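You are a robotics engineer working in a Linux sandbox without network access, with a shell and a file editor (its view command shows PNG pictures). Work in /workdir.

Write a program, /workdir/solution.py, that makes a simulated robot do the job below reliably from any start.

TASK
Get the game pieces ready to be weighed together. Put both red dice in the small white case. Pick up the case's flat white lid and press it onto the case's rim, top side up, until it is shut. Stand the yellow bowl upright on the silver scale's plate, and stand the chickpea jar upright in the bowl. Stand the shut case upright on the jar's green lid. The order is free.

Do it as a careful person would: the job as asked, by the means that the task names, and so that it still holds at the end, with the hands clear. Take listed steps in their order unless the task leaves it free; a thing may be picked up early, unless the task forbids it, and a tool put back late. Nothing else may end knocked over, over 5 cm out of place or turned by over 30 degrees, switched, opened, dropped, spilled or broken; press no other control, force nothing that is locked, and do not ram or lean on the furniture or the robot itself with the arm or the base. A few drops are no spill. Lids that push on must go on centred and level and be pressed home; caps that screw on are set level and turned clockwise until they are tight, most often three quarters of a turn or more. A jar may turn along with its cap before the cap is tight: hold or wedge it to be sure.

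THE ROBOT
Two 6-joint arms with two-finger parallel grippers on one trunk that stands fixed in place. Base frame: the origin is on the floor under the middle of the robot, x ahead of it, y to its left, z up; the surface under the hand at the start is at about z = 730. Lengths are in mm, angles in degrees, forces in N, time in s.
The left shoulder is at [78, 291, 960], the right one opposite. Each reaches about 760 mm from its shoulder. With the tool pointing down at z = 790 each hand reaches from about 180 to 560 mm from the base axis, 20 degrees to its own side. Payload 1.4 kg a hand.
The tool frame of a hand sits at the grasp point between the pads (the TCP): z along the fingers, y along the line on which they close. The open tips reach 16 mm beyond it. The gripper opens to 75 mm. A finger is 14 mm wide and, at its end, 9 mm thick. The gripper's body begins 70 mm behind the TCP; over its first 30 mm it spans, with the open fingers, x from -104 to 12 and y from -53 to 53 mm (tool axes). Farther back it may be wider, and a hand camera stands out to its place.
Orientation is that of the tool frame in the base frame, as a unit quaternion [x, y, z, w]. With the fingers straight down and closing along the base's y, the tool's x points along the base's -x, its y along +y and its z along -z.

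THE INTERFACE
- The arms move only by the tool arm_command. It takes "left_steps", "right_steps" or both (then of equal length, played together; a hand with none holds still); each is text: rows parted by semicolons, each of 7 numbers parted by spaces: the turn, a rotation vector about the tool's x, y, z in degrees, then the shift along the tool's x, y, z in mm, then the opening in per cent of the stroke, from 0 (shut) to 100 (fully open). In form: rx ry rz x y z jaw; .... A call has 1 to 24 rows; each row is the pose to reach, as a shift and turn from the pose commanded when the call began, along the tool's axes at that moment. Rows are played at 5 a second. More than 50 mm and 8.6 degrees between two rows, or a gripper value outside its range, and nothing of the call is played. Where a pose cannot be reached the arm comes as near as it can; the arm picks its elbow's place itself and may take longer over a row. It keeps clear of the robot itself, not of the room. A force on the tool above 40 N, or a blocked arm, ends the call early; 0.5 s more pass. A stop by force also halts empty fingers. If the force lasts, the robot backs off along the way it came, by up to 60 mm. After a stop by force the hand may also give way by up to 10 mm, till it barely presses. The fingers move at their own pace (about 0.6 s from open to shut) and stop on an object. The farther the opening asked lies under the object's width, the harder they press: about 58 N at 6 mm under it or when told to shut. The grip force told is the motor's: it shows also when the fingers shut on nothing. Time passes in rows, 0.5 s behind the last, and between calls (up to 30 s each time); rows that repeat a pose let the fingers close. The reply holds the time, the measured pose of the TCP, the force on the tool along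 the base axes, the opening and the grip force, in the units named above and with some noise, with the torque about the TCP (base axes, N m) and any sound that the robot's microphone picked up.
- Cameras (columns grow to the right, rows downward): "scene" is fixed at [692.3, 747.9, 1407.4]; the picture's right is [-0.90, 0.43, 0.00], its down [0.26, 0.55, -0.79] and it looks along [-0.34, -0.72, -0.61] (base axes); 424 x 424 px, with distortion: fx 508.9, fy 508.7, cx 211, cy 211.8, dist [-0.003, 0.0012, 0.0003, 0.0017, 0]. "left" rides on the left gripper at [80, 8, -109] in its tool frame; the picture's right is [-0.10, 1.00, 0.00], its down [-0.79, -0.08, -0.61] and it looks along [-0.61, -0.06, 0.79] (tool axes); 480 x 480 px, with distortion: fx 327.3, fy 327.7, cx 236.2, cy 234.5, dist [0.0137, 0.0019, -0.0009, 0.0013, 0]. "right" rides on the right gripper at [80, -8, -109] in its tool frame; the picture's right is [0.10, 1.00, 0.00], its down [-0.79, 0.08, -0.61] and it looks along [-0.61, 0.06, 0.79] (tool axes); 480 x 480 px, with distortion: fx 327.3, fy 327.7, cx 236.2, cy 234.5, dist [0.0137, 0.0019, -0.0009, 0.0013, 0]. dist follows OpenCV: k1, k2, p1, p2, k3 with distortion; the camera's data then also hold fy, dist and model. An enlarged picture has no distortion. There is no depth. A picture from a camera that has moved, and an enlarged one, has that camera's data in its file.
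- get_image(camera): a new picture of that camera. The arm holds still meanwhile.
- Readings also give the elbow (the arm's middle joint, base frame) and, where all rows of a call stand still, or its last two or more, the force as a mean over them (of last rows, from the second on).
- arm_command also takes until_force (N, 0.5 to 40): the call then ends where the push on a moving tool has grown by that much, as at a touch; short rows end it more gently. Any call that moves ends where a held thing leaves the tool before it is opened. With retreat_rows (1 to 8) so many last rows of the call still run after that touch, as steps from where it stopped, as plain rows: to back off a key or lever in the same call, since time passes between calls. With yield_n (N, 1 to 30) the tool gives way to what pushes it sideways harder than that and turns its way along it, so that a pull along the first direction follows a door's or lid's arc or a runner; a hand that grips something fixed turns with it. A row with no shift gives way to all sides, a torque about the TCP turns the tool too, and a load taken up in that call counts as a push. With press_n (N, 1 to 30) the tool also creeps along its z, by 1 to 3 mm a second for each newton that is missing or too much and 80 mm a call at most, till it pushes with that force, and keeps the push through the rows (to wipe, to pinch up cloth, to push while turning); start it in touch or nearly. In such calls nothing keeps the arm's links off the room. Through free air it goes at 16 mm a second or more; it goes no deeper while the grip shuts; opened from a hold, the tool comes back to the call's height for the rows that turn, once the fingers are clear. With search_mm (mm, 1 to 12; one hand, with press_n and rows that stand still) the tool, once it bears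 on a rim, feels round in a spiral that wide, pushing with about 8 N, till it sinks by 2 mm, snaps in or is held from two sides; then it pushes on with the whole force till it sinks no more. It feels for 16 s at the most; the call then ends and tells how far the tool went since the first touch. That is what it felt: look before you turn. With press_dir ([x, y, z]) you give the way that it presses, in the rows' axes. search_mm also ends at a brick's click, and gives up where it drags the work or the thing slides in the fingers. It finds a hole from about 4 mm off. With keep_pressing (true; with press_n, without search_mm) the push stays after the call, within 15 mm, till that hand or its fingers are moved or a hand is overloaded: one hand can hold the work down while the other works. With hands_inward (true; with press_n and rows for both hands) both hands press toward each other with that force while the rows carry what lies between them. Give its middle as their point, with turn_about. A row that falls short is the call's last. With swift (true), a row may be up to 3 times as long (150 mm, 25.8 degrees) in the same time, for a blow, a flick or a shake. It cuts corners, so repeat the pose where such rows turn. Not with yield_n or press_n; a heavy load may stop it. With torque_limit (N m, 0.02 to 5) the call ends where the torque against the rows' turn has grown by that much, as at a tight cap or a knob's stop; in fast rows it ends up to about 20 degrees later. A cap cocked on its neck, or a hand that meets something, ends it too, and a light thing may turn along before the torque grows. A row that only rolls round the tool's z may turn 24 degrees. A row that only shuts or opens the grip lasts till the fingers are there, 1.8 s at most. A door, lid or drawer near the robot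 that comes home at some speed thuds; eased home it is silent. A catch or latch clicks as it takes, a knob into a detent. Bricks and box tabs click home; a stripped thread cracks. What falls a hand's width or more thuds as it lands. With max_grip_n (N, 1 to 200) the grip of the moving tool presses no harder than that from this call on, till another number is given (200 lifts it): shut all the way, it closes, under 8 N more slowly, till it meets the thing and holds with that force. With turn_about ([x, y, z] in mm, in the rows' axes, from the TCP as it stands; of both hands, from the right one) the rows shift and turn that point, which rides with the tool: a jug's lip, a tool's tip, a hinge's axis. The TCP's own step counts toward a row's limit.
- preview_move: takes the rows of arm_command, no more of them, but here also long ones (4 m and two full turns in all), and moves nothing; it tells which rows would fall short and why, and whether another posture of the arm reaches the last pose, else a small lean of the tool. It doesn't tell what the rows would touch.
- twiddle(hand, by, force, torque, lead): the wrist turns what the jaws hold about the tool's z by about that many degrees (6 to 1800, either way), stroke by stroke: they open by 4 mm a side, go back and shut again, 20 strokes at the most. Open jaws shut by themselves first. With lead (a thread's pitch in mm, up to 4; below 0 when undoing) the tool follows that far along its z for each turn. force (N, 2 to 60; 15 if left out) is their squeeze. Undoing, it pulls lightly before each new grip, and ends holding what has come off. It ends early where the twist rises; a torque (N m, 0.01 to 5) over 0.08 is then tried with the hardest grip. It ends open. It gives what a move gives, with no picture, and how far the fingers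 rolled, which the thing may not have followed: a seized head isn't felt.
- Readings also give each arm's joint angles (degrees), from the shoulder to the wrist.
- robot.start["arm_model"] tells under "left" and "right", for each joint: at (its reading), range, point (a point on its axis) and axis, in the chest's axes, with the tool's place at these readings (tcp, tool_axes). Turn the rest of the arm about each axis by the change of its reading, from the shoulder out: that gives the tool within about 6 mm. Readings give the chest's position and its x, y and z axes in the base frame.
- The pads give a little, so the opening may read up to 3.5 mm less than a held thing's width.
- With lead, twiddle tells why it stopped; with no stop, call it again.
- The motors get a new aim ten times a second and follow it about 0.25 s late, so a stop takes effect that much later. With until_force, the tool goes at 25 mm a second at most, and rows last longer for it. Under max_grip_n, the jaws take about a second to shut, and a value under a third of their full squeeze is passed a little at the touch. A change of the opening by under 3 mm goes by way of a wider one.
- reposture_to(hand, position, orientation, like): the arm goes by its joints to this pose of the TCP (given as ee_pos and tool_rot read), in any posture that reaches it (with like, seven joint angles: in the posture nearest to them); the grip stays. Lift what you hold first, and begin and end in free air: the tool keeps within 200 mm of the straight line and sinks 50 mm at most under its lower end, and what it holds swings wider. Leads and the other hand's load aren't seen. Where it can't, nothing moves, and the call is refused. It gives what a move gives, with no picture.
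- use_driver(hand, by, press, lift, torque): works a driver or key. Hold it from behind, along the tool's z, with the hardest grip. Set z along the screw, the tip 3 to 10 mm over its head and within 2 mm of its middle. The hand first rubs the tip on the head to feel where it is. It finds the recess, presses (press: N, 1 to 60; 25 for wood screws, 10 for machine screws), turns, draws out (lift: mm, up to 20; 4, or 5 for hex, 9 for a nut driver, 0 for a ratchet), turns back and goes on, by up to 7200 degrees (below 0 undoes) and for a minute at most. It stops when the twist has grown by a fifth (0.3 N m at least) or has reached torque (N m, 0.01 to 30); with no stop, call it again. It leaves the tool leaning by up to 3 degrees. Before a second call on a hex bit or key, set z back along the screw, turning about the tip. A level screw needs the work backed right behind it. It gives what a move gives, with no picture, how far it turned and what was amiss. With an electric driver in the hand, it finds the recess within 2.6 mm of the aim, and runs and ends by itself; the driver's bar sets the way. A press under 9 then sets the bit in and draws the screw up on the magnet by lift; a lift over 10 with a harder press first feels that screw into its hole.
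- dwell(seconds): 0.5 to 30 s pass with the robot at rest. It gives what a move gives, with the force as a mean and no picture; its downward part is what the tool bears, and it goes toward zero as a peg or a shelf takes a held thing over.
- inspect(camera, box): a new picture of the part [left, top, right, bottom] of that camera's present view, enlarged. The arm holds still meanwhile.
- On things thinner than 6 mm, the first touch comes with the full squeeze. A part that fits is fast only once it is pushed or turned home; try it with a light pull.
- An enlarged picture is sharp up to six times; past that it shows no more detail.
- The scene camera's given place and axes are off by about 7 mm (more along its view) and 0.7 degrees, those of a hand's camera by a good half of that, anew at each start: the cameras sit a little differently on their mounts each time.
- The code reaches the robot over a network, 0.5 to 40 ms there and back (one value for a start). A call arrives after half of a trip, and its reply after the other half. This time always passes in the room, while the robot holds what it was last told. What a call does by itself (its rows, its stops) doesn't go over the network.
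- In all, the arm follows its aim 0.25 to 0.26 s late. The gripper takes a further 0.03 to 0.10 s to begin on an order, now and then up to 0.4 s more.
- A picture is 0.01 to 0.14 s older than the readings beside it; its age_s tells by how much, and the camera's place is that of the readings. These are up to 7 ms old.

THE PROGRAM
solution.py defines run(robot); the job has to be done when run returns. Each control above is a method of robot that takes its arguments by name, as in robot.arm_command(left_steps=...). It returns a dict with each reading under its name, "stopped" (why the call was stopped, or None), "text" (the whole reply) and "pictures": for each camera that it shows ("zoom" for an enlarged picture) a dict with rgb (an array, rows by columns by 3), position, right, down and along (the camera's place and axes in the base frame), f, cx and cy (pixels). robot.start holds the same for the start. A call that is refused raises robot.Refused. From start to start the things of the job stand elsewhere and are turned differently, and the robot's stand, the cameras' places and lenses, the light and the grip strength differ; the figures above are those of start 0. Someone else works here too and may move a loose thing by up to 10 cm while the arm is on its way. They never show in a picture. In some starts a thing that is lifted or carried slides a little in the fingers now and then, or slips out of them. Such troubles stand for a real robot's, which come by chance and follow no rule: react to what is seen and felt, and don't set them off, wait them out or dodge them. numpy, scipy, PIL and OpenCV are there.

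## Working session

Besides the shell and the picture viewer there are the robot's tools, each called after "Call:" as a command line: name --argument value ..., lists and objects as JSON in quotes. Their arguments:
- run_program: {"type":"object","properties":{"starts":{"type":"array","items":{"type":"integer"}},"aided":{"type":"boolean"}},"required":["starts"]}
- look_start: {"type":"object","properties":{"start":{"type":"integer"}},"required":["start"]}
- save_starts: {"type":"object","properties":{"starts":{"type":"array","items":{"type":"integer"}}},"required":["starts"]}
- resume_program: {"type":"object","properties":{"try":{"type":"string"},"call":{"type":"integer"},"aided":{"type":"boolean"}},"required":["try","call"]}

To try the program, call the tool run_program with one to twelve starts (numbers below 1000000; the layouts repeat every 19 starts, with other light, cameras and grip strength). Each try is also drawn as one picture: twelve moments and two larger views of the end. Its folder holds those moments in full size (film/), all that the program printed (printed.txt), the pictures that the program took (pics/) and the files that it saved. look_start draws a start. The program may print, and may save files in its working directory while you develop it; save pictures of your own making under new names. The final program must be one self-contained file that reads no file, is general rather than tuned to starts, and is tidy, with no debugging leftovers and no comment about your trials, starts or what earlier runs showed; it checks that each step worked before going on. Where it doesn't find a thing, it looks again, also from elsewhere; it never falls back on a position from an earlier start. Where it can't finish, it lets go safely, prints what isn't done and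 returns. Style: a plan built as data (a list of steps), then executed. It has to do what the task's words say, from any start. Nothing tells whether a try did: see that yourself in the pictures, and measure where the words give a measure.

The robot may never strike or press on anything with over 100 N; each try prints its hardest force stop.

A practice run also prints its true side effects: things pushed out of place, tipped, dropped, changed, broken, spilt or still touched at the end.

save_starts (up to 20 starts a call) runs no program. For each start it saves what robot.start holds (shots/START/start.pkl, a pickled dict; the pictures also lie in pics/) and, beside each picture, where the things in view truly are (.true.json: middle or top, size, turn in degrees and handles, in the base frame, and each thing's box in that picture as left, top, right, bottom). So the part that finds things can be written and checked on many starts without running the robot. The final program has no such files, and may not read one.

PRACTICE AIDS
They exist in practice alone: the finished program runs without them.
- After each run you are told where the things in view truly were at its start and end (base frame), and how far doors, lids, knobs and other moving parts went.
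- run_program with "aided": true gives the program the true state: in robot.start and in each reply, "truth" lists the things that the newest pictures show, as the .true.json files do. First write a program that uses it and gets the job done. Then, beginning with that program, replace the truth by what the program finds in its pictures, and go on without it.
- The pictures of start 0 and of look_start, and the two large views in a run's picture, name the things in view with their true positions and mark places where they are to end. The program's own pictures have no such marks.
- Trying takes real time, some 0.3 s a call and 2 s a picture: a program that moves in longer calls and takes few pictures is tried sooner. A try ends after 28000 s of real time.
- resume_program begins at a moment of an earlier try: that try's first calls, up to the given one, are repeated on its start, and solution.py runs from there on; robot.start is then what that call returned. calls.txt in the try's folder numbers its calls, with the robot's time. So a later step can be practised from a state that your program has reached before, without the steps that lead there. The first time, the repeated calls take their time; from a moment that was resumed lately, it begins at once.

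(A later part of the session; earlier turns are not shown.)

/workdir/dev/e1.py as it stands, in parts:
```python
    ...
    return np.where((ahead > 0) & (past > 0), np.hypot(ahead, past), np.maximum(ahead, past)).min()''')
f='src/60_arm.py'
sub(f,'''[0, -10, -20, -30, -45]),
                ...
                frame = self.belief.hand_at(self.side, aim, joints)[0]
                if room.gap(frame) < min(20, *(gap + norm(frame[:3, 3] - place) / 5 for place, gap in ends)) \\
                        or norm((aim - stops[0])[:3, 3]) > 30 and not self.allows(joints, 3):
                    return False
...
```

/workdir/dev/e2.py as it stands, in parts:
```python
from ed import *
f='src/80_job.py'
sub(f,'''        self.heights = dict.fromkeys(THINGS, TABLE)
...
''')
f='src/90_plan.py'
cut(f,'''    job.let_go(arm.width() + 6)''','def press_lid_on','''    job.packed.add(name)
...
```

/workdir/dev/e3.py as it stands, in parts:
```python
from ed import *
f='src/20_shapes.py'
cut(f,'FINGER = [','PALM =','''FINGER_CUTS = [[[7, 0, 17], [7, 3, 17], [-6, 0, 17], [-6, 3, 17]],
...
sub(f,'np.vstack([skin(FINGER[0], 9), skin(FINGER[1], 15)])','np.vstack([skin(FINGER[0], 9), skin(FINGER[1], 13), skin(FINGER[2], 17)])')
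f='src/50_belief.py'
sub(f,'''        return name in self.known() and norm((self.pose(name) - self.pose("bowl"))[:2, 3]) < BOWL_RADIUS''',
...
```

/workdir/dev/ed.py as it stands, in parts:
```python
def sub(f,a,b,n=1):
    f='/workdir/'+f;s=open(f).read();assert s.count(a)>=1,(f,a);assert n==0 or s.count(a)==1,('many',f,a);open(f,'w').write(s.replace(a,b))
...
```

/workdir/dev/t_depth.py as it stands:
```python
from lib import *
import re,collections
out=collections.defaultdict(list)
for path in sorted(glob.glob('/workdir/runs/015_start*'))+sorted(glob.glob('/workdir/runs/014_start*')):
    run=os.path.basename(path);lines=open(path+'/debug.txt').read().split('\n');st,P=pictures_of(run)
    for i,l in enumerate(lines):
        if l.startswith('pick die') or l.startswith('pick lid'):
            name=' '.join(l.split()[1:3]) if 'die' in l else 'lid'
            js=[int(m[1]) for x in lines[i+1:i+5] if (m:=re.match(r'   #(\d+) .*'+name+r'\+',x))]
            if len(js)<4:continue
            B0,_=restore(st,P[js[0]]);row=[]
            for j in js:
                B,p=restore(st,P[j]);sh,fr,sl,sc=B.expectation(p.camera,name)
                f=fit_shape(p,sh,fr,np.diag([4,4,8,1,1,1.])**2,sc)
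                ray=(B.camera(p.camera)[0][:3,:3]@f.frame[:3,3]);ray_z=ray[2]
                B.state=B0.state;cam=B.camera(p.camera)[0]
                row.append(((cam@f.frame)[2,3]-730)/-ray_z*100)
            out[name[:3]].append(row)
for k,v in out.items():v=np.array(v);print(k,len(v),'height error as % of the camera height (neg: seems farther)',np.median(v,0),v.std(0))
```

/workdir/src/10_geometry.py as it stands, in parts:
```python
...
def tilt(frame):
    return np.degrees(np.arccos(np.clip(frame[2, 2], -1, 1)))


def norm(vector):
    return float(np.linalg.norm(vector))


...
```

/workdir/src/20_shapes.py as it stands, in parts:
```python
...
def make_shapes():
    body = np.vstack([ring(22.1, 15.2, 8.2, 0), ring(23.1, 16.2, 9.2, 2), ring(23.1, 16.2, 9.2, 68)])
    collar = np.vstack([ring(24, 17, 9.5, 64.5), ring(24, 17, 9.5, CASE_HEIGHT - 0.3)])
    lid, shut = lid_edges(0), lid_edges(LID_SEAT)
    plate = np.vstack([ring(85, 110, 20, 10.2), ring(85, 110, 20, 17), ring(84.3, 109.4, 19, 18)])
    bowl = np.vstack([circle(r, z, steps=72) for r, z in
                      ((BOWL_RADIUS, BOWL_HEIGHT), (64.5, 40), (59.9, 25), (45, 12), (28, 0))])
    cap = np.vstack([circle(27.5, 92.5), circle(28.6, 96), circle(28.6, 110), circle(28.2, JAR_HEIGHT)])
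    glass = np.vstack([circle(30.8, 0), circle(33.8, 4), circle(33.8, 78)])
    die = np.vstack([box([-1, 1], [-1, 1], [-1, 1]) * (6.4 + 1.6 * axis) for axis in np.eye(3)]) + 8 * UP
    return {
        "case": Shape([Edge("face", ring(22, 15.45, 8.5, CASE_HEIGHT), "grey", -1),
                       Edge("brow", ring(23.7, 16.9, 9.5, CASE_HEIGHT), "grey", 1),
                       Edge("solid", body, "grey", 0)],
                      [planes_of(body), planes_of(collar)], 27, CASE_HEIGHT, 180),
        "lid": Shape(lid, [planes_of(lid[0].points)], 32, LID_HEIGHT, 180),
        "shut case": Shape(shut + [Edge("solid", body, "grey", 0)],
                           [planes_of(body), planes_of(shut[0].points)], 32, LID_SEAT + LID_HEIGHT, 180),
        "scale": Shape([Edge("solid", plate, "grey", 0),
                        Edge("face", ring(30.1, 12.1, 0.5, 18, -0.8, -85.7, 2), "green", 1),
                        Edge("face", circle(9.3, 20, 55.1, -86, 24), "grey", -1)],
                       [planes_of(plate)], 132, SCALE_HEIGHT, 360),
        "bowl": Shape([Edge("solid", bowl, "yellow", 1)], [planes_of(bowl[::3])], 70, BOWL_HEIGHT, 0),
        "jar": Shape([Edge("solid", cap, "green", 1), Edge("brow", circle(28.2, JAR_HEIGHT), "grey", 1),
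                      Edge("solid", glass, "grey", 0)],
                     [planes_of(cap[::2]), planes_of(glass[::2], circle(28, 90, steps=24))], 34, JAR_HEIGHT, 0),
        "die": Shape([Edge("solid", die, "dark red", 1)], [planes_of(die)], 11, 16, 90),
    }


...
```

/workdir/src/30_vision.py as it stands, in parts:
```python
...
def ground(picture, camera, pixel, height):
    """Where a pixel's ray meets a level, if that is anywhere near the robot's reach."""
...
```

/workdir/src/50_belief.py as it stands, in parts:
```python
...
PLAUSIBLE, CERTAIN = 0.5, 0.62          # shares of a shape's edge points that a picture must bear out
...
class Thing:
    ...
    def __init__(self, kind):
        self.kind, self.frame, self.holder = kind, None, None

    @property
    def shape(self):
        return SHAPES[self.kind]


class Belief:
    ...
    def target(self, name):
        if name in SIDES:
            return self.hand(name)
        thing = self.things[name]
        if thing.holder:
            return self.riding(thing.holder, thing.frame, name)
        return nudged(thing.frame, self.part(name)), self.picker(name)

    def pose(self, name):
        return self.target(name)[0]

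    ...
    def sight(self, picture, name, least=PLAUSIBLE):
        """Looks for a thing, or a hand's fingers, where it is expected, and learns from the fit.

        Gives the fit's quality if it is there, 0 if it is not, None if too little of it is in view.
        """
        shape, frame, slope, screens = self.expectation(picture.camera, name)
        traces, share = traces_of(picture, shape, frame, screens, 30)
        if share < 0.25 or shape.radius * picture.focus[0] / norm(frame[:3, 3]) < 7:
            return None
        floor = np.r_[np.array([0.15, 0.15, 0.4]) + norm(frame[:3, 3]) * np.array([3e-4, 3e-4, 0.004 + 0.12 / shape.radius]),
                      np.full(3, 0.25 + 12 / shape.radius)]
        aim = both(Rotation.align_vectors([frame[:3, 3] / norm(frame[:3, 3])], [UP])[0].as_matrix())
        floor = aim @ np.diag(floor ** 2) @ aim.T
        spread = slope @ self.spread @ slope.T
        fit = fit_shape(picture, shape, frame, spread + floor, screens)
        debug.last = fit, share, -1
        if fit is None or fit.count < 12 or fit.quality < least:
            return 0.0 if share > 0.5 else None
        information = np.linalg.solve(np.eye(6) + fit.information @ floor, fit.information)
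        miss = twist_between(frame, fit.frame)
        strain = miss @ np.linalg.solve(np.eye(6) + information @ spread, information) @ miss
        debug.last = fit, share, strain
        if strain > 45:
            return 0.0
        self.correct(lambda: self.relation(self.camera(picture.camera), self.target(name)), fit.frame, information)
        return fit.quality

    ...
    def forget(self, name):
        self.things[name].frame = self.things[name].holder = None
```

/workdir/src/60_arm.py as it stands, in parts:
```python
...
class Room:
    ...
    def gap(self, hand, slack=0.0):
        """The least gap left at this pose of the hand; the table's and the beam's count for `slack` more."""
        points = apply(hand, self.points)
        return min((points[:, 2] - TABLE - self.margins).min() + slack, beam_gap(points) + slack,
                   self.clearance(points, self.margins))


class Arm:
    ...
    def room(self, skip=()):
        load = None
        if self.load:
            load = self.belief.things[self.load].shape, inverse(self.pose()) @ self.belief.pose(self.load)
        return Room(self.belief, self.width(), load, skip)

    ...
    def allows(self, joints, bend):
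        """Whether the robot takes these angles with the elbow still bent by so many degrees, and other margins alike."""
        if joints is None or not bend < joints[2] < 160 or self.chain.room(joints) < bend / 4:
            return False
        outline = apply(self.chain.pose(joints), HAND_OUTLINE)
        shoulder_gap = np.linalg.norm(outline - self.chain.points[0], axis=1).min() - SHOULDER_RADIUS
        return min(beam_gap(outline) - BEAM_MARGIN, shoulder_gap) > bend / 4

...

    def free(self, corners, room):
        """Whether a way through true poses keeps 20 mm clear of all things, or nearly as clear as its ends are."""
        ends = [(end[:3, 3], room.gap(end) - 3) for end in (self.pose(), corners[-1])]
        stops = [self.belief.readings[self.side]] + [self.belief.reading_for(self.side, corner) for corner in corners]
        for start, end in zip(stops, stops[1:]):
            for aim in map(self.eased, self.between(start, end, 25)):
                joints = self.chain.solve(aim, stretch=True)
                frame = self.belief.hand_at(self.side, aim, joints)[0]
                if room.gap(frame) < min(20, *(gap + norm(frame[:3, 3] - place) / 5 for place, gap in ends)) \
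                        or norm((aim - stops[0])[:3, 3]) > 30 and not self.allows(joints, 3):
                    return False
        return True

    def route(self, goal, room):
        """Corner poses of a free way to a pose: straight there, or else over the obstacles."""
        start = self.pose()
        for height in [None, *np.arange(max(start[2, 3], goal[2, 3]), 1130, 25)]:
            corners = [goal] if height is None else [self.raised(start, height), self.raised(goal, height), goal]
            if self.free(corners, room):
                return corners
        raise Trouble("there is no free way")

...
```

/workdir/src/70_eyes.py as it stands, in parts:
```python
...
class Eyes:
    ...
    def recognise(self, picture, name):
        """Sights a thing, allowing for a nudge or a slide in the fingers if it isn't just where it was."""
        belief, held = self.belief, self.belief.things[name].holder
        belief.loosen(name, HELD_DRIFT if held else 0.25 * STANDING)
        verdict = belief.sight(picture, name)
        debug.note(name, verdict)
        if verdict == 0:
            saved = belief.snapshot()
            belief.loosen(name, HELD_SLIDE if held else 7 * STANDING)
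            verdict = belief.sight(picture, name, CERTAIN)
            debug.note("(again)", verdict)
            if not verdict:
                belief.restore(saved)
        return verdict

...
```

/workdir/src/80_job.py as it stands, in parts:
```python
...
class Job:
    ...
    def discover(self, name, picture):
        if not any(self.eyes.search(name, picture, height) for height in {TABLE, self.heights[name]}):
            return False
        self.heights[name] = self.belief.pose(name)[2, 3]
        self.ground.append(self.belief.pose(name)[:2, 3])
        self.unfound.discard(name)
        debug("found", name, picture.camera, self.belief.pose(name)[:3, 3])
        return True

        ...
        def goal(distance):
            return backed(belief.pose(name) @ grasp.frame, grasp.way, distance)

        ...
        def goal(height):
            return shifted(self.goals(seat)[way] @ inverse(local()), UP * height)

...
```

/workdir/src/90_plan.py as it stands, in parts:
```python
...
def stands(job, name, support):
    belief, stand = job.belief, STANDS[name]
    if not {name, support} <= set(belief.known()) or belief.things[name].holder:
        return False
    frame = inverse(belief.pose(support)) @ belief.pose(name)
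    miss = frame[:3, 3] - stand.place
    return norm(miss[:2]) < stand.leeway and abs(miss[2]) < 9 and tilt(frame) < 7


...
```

```bash
cd /workdir/dev; cat > e4.py <<'EOF'
from ed import *
sub('src/20_shapes.py','* (6.4 + 1.6 * axis) for axis','* (6.0 + 1.8 * axis) for axis')
f='src/50_belief.py'
sub(f,'''        floor = np.r_[np.array([0.15, 0.15, 0.4]) + norm(frame[:3, 3]) * np.array([3e-4, 3e-4, 0.004 + 0.12 / shape.radius]),
                      np.full(3, 0.25 + 12 / shape.radius)]''','''        per_mm = np.array([3e-4, 3e-4, 0.004 + 4 / shape.radius ** 2])
        floor = np.r_[[0.15, 0.15, 0.4] + norm(frame[:3, 3]) * per_mm, np.full(3, 0.25 + 12 / shape.radius)]''')
sub(f,'''        self.kind, self.frame, self.holder = kind, None, None
''','''        self.kind, self.frame, self.holder = kind, None, None
        self.last_place, self.plausible = None, PLAUSIBLE
''')
sub(f,'''        self.things[name].frame = self.things[name].holder = None''','''        thing = self.things[name]
        thing.last_place = None if thing.holder or thing.frame is None else self.pose(name)[:3, 3]
        thing.frame = thing.holder = None''')
sub('src/70_eyes.py','verdict = belief.sight(picture, name)\n','verdict = belief.sight(picture, name, belief.things[name].plausible)\n')
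f='src/80_job.py'
sub(f,'''        self.heights[name] = self.belief.pose(name)[2, 3]
        self.ground.append(self.belief.pose(name)[:2, 3])
        self.unfound.discard(name)
''','''        thing, place = self.belief.things[name], self.belief.pose(name)[:3, 3]
        if thing.last_place is not None and norm(place - thing.last_place) < 10:
            thing.plausible = max(0.85 * thing.plausible, 0.3)          # it was there, but hard to see
        self.heights[name] = place[2]
        self.ground.append(place[:2])
        self.unfound.discard(name)
''')
f='src/60_arm.py'
sub(f,'''    def free(self, corners, room):
        """Whether a way through true poses keeps 20 mm clear of all things, or nearly as clear as its ends are."""''',
'''    def free(self, corners, room, lane):
        """Whether a way through true poses keeps 20 mm clear; for a lane at each end, nearly as clear as that end."""''')
sub(f,'''                if room.gap(frame) < min(20, *(gap + norm(frame[:3, 3] - place) / 5 for place, gap in ends)) \\
                        or norm((aim - stops[0])[:3, 3]) > 30 and not self.allows(joints, 3):''',
'''                wanted = min(20, *(gap + max(0, norm(frame[:3, 3] - place) - lane) / 5 for place, gap in ends))
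                if room.gap(frame) < wanted or norm((aim - stops[0])[:3, 3]) > 30 and not self.allows(joints, 3):''')
sub(f,'''        for height in [None, *np.arange(max(start[2, 3], goal[2, 3]), 1130, 25)]:
''','''        for lane, height in itertools.product((0, 90), [None, *np.arange(max(start[2, 3], goal[2, 3]), 1130, 25)]):
''')
sub(f,'self.free(corners, room):','self.free(corners, room, lane):')
sub('src/90_plan.py','tilt(frame) < 7','tilt(frame) < 6')
EOF
python3 e4.py; python3 build.py; (python3 t_plan.py 'range(0,10)' & python3 t_plan.py 'range(10,19)'; wait) | sort -n | cut -c1-250; python3 t_depth.py
```

```text
0 die 1:l p100 c5 318/55>457/58 e45 | die 2:l p90 c0 364/7>456/-33 e54 | lid:l p90 c0 482/69>456/-33 e55 | bowl:r p90 c0 428/-16>568/-75 e43 | jar:l p29 c30 567/7>684/2 e58 | case:r p42 c24 434/64>623/4 e55 6
1 die 1:r p90 c0 441/27>364/-32 e93 | die 2:r p82 c4 503/-5>363/-32 e103 | lid:r p90 c0 467/50>364/-32 e94 | bowl:r p75 c8 481/0>592/57 e36 | jar:l p35 c28 350/19>660/-1 e60 | case:r p35 c28 358/-32>641/5 e62 7
2 die 1:r p90 c0 365/-51>357/-26 e95 | die 2:r p90 c0 415/-38>357/-26 e95 | lid:l p90 c8 453/-9>442/-20 e61 | bowl:r p90 c0 396/-4>500/27 e44 | jar:r p60 c15 588/1>528/-2 e74 | case:r p60 c15 353/-26>528/-2 e62 3
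3 die 1:r p100 c20 447/-53>425/-24 e48 | die 2:l p82 c4 484/-16>460/-14 e66 | lid:l p82 c12 499/-26>460/-14 e68 | bowl:r p60 c15 450/7>629/27 e33 | jar:l p29 c30 694/3>692/4 e53 | case:l p23 c42 453/-14>692/4 e56 6
4 die 1:r p90 c0 347/50>450/40 e59 | die 2:l p82 c4 393/-24>481/29 e56 | lid:l p82 c12 471/-19>481/29 e57 | bowl:r p90 c0 399/2>553/-52 e21 | jar:l p29 c30 595/7>679/-1 e61 | case:r p42 c24 445/40>599/5 e68 4
5 die 1:r p66 c12 373/14>455/-14 e95 | die 2:r p82 c4 365/23>457/-14 e68 | lid:r p90 c0 479/51>458/-14 e50 | bowl:r p60 c15 531/-25>619/-31 e45 | jar:l p35 c28 458/-5>665/3 e57 | case:r p35 c28 451/-14>651/5 e56 5
6 die 1:l p110 c40 409/60>395/-76 e81 | die 2:l p90 c0 444/-31>393/-16 e82 | lid:l p90 c8 467/-12>393/-16 e83 | bowl:r p90 c0 308/3>524/-32 e19 | jar:r p42 c24 657/-1>555/3 e93 | case:r p50 c20 496/-9>556/-2 e71 5
7 die 1:r p100 c5 237/-64>393/-23 e67 | die 2:r p90 c15 464/-13>391/-8 e82 | lid:l p90 c8 424/-13>435/-21 e65 | bowl:r p90 c0 331/-12>504/33 e48 | jar:l p42 c24 603/-0>638/3 e57 | case:r p60 c15 387/-24>538/4 e57 3
8 die 1:r p100 c5 193/55>341/-15 e87 | die 2:r p100 c5 305/-35>341/-15 e87 | lid:r p90 c0 445/-3>340/-15 e101 | bowl:r p90 c0 316/-2>457/8 e56 | jar:r p50 c20 621/7>465/1 e110 | case:r p70 c10 337/-15>468/-4 e68 1
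9 die 1:r p90 c0 345/34>417/-34 e74 | die 2:r p90 c0 485/35>417/-34 e74 | lid:r p82 c4 497/-2>416/-34 e86 | bowl:r p90 c0 245/-3>497/16 e31 | jar:r p42 c24 659/-7>513/3 e106 | case:r p60 c15 413/-34>515/3 e68 1
10 die 1:r p90 c0 397/-13>370/6 e90 | die 2:r p90 c0 280/10>370/6 e90 | lid:r p90 c0 454/45>370/6 e91 | bowl:r p75 c8 563/-28>582/-34 e27 | jar:l p42 c24 424/4>614/-2 e70 | case:r p42 c24 363/6>616/1 e59 5
11 die 1:r p100 c5 394/-45>339/23 e89 | die 2:r p90 c0 391/36>337/24 e101 | lid FAIL | bowl:r p90 c0 364/6>542/-58 e47 | jar:r p50 c20 562/-4>592/-1 e65 | case:r p50 c28 332/24>592/4 e53 15
12 die 1:r p90 c0 412/34>351/13 e96 | die 2:l p66 c12 428/0>489/11 e83 | lid:r p82 c4 485/3>350/13 e107 | bowl:r p90 c0 322/-8>498/-25 e44 | jar:l p35 c28 533/-2>669/1 e55 | case:r p60 c15 346/13>524/-2 e64 3
13 die 1:l p66 c12 545/-45>505/-4 e77 | die 2:l p90 c0 461/-30>505/-4 e58 | lid:l p74 c16 527/-32>506/-4 e61 | bowl:l p48 c21 546/-16>650/-32 e51 | jar:l p29 c30 673/4>683/-1 e58 | case:r p23 c34 527/16>700/-2 e51 9
14 die 1:r p82 c4 452/-38>474/-5 e59 | die 2:l p58 c16 395/-3>449/-15 e107 | lid:r p58 c16 581/15>471/-5 e102 | bowl:r p60 c15 379/2>622/30 e42 | jar:r p29 c30 696/-7>652/4 e74 | case:r p35 c28 468/-5>653/4 e55 7
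15 die 1:l p58 c16 418/3>470/14 e101 | die 2:l p82 c4 482/40>474/14 e59 | lid:l p82 c12 504/-28>474/14 e61 | bowl:r p60 c15 411/3>631/32 e33 | jar:l p29 c30 482/5>692/3 e53 | case:r p35 c28 426/22>664/2 e48 7
16 die 1:r p110 c25 305/-17>340/1 e73 | die 2:r p90 c0 429/29>336/16 e101 | lid:r p74 c8 516/3>334/16 e121 | bowl:r p90 c0 384/-12>514/-38 e45 | jar:r p42 c24 659/-2>550/2 e95 | case:r p50 c20 330/17>551/-3 e73 3
17 die 1:l p82 c4 477/-24>399/-17 e91 | die 2:l p90 c0 369/6>400/-17 e79 | lid:l p90 c0 487/67>400/-17 e80 | bowl:r p75 c8 311/-8>591/50 e32 | jar:l p29 c30 551/-6>688/-4 e55 | case:r p42 c24 452/75>636/3 e47 5
18 die 1:r p82 c4 479/44>463/-26 e65 | die 2:l p82 c4 489/-34>466/-36 e64 | lid:l p66 c20 553/-27>464/-36 e89 | bowl:r p48 c21 499/11>653/25 e49 | jar:l p18 c36 708/5>732/-1 e45 | case:r p29 c30 457/-26>680/5 e52 4
die 32 height error as % of the camera height (neg: seems farther) [-2.5   0.   -0.47 -1.27] [1.97 2.08 2.34 3.31]
lid 16 height error as % of the camera height (neg: seems farther) [0.65 1.2  1.35 1.29] [0.74 0.7  0.99 1.29]
```

```bash
cd /workdir; wc -l src/*.py; ls dev; ls runs | tail -20
```

```text
  137 src/10_geometry.py
   93 src/20_shapes.py
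  261 src/30_vision.py
   88 src/40_chain.py
  273 src/50_belief.py
  260 src/60_arm.py
  109 src/70_eyes.py
   46 src/75_grips.py
  358 src/80_job.py
  140 src/90_plan.py
 1765 total
build.py
bundle.py
bundle2.py
cal.py
cal2.py
calls.py
chain.py
data.pkl
data2.pkl
dbg.py
dg.sh
e1.py
e2.py
e3.py
e4.py
ed.py
err.py
fitcam.py
fr.npy
kin.py
lib.py
over.py
rec.py
show.py
t_beam.py
t_body.py
t_cand.py
t_depth.py
t_fr.py
t_hand.py
t_hand2.py
t_hit.py
t_lay.py
t_near.py
t_plan.py
t_q.py
t_stiff.py
t_touch.py
vis0.py
x_aided.py
x_body.py
x_hand.py
x_lid.py
x_settle.py
014_start1
014_start13
014_start18
014_start2
014_start3
014_start6
014_start8
015_start0
015_start10
015_start11
015_start12
015_start13
015_start18
015_start3
015_start4
015_start5
015_start6
015_start7
015_start9
016_start0
```

```bash
cd /workdir; cat src/10_geometry.py src/20_shapes.py src/40_chain.py
```

```text
"""Put two dice in a case, shut it, and stack bowl, jar and case on a kitchen scale.

Lengths are in mm and angles in degrees; a pose is a 4 x 4 matrix in the base frame.
"""
import copy
import itertools
from collections import namedtuple

import cv2
import numpy as np
from scipy.spatial import ConvexHull
from scipy.spatial.transform import Rotation

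# ---------------------------------------------------------------- geometry

UP = np.array([0.0, 0.0, 1.0])
SIDES = {"left": 1, "right": -1}
TABLE = 730.0


def pose(rotation=None, place=(0, 0, 0)):
    result = np.eye(4)
    if rotation is not None:
        result[:3, :3] = rotation
    result[:3, 3] = place
    return result


def inverse(frame):
    return pose(frame[:3, :3].T, -frame[:3, :3].T @ frame[:3, 3])


def apply(frame, points):
    return np.asarray(points, float) @ frame[:3, :3].T + frame[:3, 3]


def turn(vector):
    return cv2.Rodrigues(np.radians(np.asarray(vector, float)))[0]


def unturn(rotation):
    return np.degrees(Rotation.from_matrix(rotation).as_rotvec())


def nudged(frame, twist):
    """The frame shifted by twist[:3] and turned about its origin by twist[3:]."""
    return pose(turn(twist[3:]) @ frame[:3, :3], frame[:3, 3] + twist[:3])


def shifted(frame, shift):
    return pose(frame[:3, :3], frame[:3, 3] + shift)


def twist_between(start, end):
    return np.r_[end[:3, 3] - start[:3, 3], unturn(end[:3, :3] @ start[:3, :3].T)]


def lever(arm):
    """Carries a small twist from a point to another that lies `arm` away."""
    x, y, z = np.radians(arm)
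    result = np.eye(6)
    result[:3, 3:] = [[0, z, -y], [-z, 0, x], [y, -x, 0]]
    return result


def both(rotation):
    return np.kron(np.eye(2), rotation)


def upright(place, yaw):
    return pose(turn(UP * yaw), place)


def heading(vector):
    return np.degrees(np.arctan2(vector[1], vector[0]))


def wrapped(angle, period=360):
    return (angle + period / 2) % period - period / 2


def tilt(frame):
    return np.degrees(np.arccos(np.clip(frame[2, 2], -1, 1)))


def norm(vector):
    return float(np.linalg.norm(vector))


def tool_pose(place, azimuth, pitch):
    """Fingers closing level, pointing along `azimuth` and `pitch` below the horizon."""
    return pose(turn(UP * azimuth) @ turn([0, 90 + pitch, 0]), place)


def ring(a, b, radius, z, x=0.0, y=0.0, steps=7):
    """A level rectangle with half sides a and b and rounded corners."""
    angle = np.radians((np.arange(4)[:, None] * 90 + np.linspace(0, 90, steps)).ravel())
    sx, sy = np.repeat([1, -1, -1, 1], steps), np.repeat([1, 1, -1, -1], steps)
    return np.c_[x + sx * (a - radius) + radius * np.cos(angle),
                 y + sy * (b - radius) + radius * np.sin(angle), np.full(4 * steps, float(z))]


def circle(radius, z, x=0.0, y=0.0, steps=48):
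    angle = np.arange(steps) * 2 * np.pi / steps
    return np.c_[x + radius * np.cos(angle), y + radius * np.sin(angle), np.full(steps, float(z))]


def box(xs, ys, zs):
    return np.array([[x, y, z] for x in xs for y in ys for z in zs], float)


def skin(corners, spacing):
    """Points all over a body with eight corners, given in the order of `box`."""
    grid = corners.reshape(2, 2, 2, 3)
    for axis in range(3):
        first, last = np.take(grid, 0, axis), np.take(grid, 1, axis)
        grid = np.linspace(first, last, int(np.abs(last - first).max() // spacing) + 2, axis=axis)
    outside = np.ones(grid.shape[:3], bool)
    outside[1:-1, 1:-1, 1:-1] = False
    return grid[outside]


def planes_of(*points):
    return np.unique(ConvexHull(np.vstack(points)).equations.round(4), axis=0)


def screened(planes, eye, points, shrink):
    """Which points a convex body, shrunk by some mm, hides from the eye."""
    near = planes[:, :3] @ eye + planes[:, 3] + shrink
    far = points @ planes[:, :3].T + planes[:, 3] + shrink
    with np.errstate(divide="ignore", invalid="ignore"):
        cut = near / (near - far)
    enters = np.where(near > 0, np.where(far < 0, cut, 2), 0).max(1)
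    leaves = np.where((near <= 0) & (far > 0), cut, 1).min(1)
    return enters < leaves


# ---------------------------------------------------------------- shapes

# An edge to look for. kind: "solid" is the outline of the points' hull, "face" a loop on an
# upward face, "brow" the near half of such a loop and "line" an open line. sign: 1 where the
# colour is stronger inside, -1 where it is weaker, 0 where it may be either, 2 for a groove.
Edge = namedtuple("Edge", "kind points colour sign")
Shape = namedtuple("Shape", "edges hulls radius height period")

CASE_HEIGHT, LID_HEIGHT, JAR_HEIGHT, BOWL_HEIGHT, SCALE_HEIGHT = 71.0, 9.5, 111.0, 56.0, 18.0
LID_SEAT = 65.0          # height of a shut lid's lower edge over the case's foot
BOWL_RADIUS, BOWL_FLOOR = 69.4, 7.0
PLATE_MIDDLE = np.array([0.0, 17.5, SCALE_HEIGHT])


def lid_edges(z):
    skirt = np.vstack([ring(27.1, 19.0, 10.4, z), ring(27.6, 19.5, 10.9, z + 1),
                       ring(27.6, 19.5, 10.9, z + 8), ring(27.3, 19.2, 10.4, z + 9.2)])
    return [Edge("solid", skirt, "grey", 0),
            Edge("brow", ring(27.6, 19.35, 10.4, z + LID_HEIGHT), "grey", 1),
            Edge("face", ring(20.35, 14.4, 8.3, z + 9.1), "grey", 2)]


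def make_shapes():
    body = np.vstack([ring(22.1, 15.2, 8.2, 0), ring(23.1, 16.2, 9.2, 2), ring(23.1, 16.2, 9.2, 68)])
    collar = np.vstack([ring(24, 17, 9.5, 64.5), ring(24, 17, 9.5, CASE_HEIGHT - 0.3)])
    lid, shut = lid_edges(0), lid_edges(LID_SEAT)
    plate = np.vstack([ring(85, 110, 20, 10.2), ring(85, 110, 20, 17), ring(84.3, 109.4, 19, 18)])
    bowl = np.vstack([circle(r, z, steps=72) for r, z in
                      ((BOWL_RADIUS, BOWL_HEIGHT), (64.5, 40), (59.9, 25), (45, 12), (28, 0))])
    cap = np.vstack([circle(27.5, 92.5), circle(28.6, 96), circle(28.6, 110), circle(28.2, JAR_HEIGHT)])
    glass = np.vstack([circle(30.8, 0), circle(33.8, 4), circle(33.8, 78)])
    die = np.vstack([box([-1, 1], [-1, 1], [-1, 1]) * (6.0 + 1.8 * axis) for axis in np.eye(3)]) + 8 * UP
    return {
        "case": Shape([Edge("face", ring(22, 15.45, 8.5, CASE_HEIGHT), "grey", -1),
                       Edge("brow", ring(23.7, 16.9, 9.5, CASE_HEIGHT), "grey", 1),
                       Edge("solid", body, "grey", 0)],
                      [planes_of(body), planes_of(collar)], 27, CASE_HEIGHT, 180),
        "lid": Shape(lid, [planes_of(lid[0].points)], 32, LID_HEIGHT, 180),
        "shut case": Shape(shut + [Edge("solid", body, "grey", 0)],
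                           [planes_of(body), planes_of(shut[0].points)], 32, LID_SEAT + LID_HEIGHT, 180),
        "scale": Shape([Edge("solid", plate, "grey", 0),
                        Edge("face", ring(30.1, 12.1, 0.5, 18, -0.8, -85.7, 2), "green", 1),
                        Edge("face", circle(9.3, 20, 55.1, -86, 24), "grey", -1)],
                       [planes_of(plate)], 132, SCALE_HEIGHT, 360),
        "bowl": Shape([Edge("solid", bowl, "yellow", 1)], [planes_of(bowl[::3])], 70, BOWL_HEIGHT, 0),
        "jar": Shape([Edge("solid", cap, "green", 1), Edge("brow", circle(28.2, JAR_HEIGHT), "grey", 1),
                      Edge("solid", glass, "grey", 0)],
                     [planes_of(cap[::2]), planes_of(glass[::2], circle(28, 90, steps=24))], 34, JAR_HEIGHT, 0),
        "die": Shape([Edge("solid", die, "dark red", 1)], [planes_of(die)], 11, 16, 90),
    }


SHAPES = make_shapes()

# The gripper in tool axes; a finger's y is counted from its pad.
FINGER_INNER = np.array([[-36, 0, -26], [-27, 0, -12], [-17, 0, 3], [-5, 0, 16], [3, 0, 17]], float)
FINGER_OUTER = np.array([[6, 2.2, 17], [6, 4, 6], [6, 7, -11], [6, 11, -23], [6, 17, -38]], float)
FINGER_CUTS = [[[7, 0, 17], [7, 3, 17], [-6, 0, 17], [-6, 3, 17]],
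               [[7, 0, -11], [7, 7, -11], [-28, 0, -11], [-28, 6, -11]],
               [[8, 0, -42], [8, 19, -42], [-62, 0, -42], [-62, 15, -42]],
               [[9, 0, -62], [9, 27, -62], [-96, 0, -54], [-96, 17, -54]]]
FINGER = [np.array(lower + upper, float) for lower, upper in zip(FINGER_CUTS, FINGER_CUTS[1:])]
PALM = box([-104, 13], [-56, 56], [-104, -63])
WRIST = box([-80, -10], [-35, 35], [-275, -104])
HAND_CAMERA = np.array([[x, y, z] for end in ([(20, -134), (20, -116)], [(110, -128), (94, -101)])
                        for y in (-22, 22) for x, z in end], float)
FINGER_HULLS = {sign: [planes_of(part * [1, sign, 1]) for part in FINGER] for sign in (-1, 1)}
PALM_HULL, WRIST_HULL, CAMERA_HULL = planes_of(PALM), planes_of(WRIST), planes_of(HAND_CAMERA)
LINK_HULL = planes_of(box([-38, 38], [-38, 38], [-30, 295]))
# The beam that carries the shoulders, and the parts of a hand that the robot keeps away from it.
BEAM_FRONT, BEAM_BOTTOM, BEAM_TOP, BEAM_MARGIN = 160.0, 790.0, 855.0, 12.0
HAND_OUTLINE = np.vstack([skin(box([-90, 8], [-53, 53], [-107, -45]), 25), skin(WRIST, 40),
                          skin(box([30, 88], [-16, 16], [-130, -110]), 30), box([-8, 8], [-35, 35], [-15, 16])])


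def beam_gap(points):
    ahead, past = points[:, 0] - BEAM_FRONT, np.maximum(points[:, 2] - BEAM_TOP, BEAM_BOTTOM - points[:, 2])
    return np.where((ahead > 0) & (past > 0), np.hypot(ahead, past), np.maximum(ahead, past)).min()


def open_fingers(opening):
    """The outlines of both fingers as their own camera sees them, dark on a lighter ground."""
    line = np.vstack([FINGER_INNER, FINGER_OUTER]) + [0, opening / 2, 0]
    return Shape([Edge("line", line, "grey", -1), Edge("line", (line * [1, -1, 1])[::-1], "grey", -1)],
                 [], 50, 0, 0)


def hand_skin(opening):
    """Points on a hand, and the gap that each has to keep beyond the fingers' own."""
    fingers = np.vstack([skin(FINGER[0], 9), skin(FINGER[1], 13), skin(FINGER[2], 17)]) + [0, opening / 2, 0]
    body = np.vstack([skin(PALM, 26), skin(WRIST, 30), skin(HAND_CAMERA, 20)])
    points = np.vstack([fingers, fingers * [1, -1, 1], body])
    return points, np.clip((5 - points[:, 2]) / 8, 0, 10)
# ---------------------------------------------------------------- kinematics

MOVING = [0, 1, 3, 4, 5, 6]
SPRINGS = np.array([80, 80, 80, 10, 10, 10])          # N m per radian


def angle_about(axis, start, end):
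    across = (axis[0] * (start[1] * end[2] - start[2] * end[1]) + axis[1] * (start[2] * end[0] - start[0] * end[2])
              + axis[2] * (start[0] * end[1] - start[1] * end[0]))
    return np.degrees(np.arctan2(across, start @ end - (start @ axis) * (end @ axis)))


class Chain:
    """An arm's joints: a turntable, three parallel hinges, a side swing and a roll."""

    def __init__(self, start, side):
        model, chest = start["arm_model"][side], np.array(start["chest position"])
        self.home, self.range = np.array(model["at"])[MOVING], np.array(model["range"])[MOVING]
        self.points, axes = np.array(model["point"])[MOVING] + chest, np.array(model["axis"])[MOVING]
        self.axes = axes / np.linalg.norm(axes, axis=1)[:, None]
        self.tool = pose(Rotation.from_matrix(np.array(model["tool_axes"]).T).as_matrix(), model["tcp"] + chest)
        self.wrist = self.points[5] + self.axes[5] * ((self.points[4] - self.points[5]) @ self.axes[5])

    def forward(self, joints):
        """The tool's pose, and each joint's axis and a point on it."""
        rotation, shift, axes, points = np.eye(3), np.zeros(3), [], []
        for axis, point, angle in zip(self.axes, self.points, joints - self.home):
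            axes.append(rotation @ axis)
            points.append(rotation @ point + shift)
            rotation = rotation @ turn(axis * angle)
            shift = points[-1] - rotation @ point
        return pose(rotation, shift) @ self.tool, np.array(axes), np.array(points)

    def pose(self, joints):
        return self.forward(joints)[0]

    def jacobian(self, joints):
        tool, axes, points = self.forward(joints)
        return np.vstack([np.radians(np.cross(axes, tool[:3, 3] - points)).T, axes.T])

    def solve(self, tool, stretch=False):
        """The joints for a pose of the tool; where the arm is too short, None or its full stretch."""
        axes, points, motion = self.axes, self.points, tool @ inverse(self.tool)
        wrist = apply(motion, self.wrist)
        base = angle_about(axes[0], self.wrist - points[0], wrist - points[0])
        back = turn(-base * axes[0])
        wrist, rotation = points[0] + back @ (wrist - points[0]), back @ motion[:3, :3]
        pointing, ahead = rotation @ axes[5], np.cross(axes[1], axes[4])
        ahead = ahead * np.sign(ahead @ axes[5])
        sideways = np.clip(pointing @ axes[1], -1, 1)
        swung = ahead * np.sqrt(1 - sideways ** 2) + axes[1] * sideways
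        swing, pitch = angle_about(axes[4], axes[5], swung), angle_about(axes[1], ahead, pointing)
        rest = (turn(pitch * axes[1]) @ turn(swing * axes[4])).T @ rotation
        roll = angle_about(axes[5], axes[4], rest @ axes[4])
        reach = wrist - turn(pitch * axes[1]) @ (self.wrist - points[3]) - points[1]
        upper, lower = points[2] - points[1], points[3] - points[2]
        cosine = (reach @ reach - upper @ upper - lower @ lower) / (2 * norm(upper) * norm(lower))
        if abs(cosine) > 1 and not stretch:
            return None
        bent = angle_about(axes[1], upper, lower)
        elbow = np.sign(bent) * np.degrees(np.arccos(np.clip(cosine, -1, 1))) - bent
        shoulder = angle_about(axes[1], upper + turn(elbow * axes[1]) @ lower, reach)
        joints = self.home + [base, shoulder, elbow, pitch - shoulder - elbow, swing, roll]
        middle = self.range.mean(1)
        return middle + (joints - middle + 180) % 360 - 180

    def room(self, joints):
        """Degrees left to the nearest end of a joint's range."""
        if joints is None:
            return -np.inf
        return min((joints - self.range[:, 0]).min(), (self.range[:, 1] - joints).min())

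    def give(self, joints, force):
        """How far the joints' aims have to lead for the tool to push with a force."""
        return np.degrees(np.degrees(self.jacobian(joints)[:3].T) @ force / 1000 / SPRINGS)

    def torques(self, joints, payload):
        """Gravity's torque on each joint in N m, from rough masses."""
        tool, axes, points = self.forward(joints)
        masses = [(2, points[2], 1.3), (3, points[3], 1.0), (5, points[5], 0.5),
                  (6, apply(tool, [-45, 0, -85]), 0.6), (6, tool[:3, 3], payload)]
        result = np.zeros(6)
        for carriers, place, mass in masses:
            arms = place - points[:carriers]
            result[:carriers] += 0.0098 * mass * (arms[:, 0] * axes[:carriers, 1] - arms[:, 1] * axes[:carriers, 0])
        return result
```

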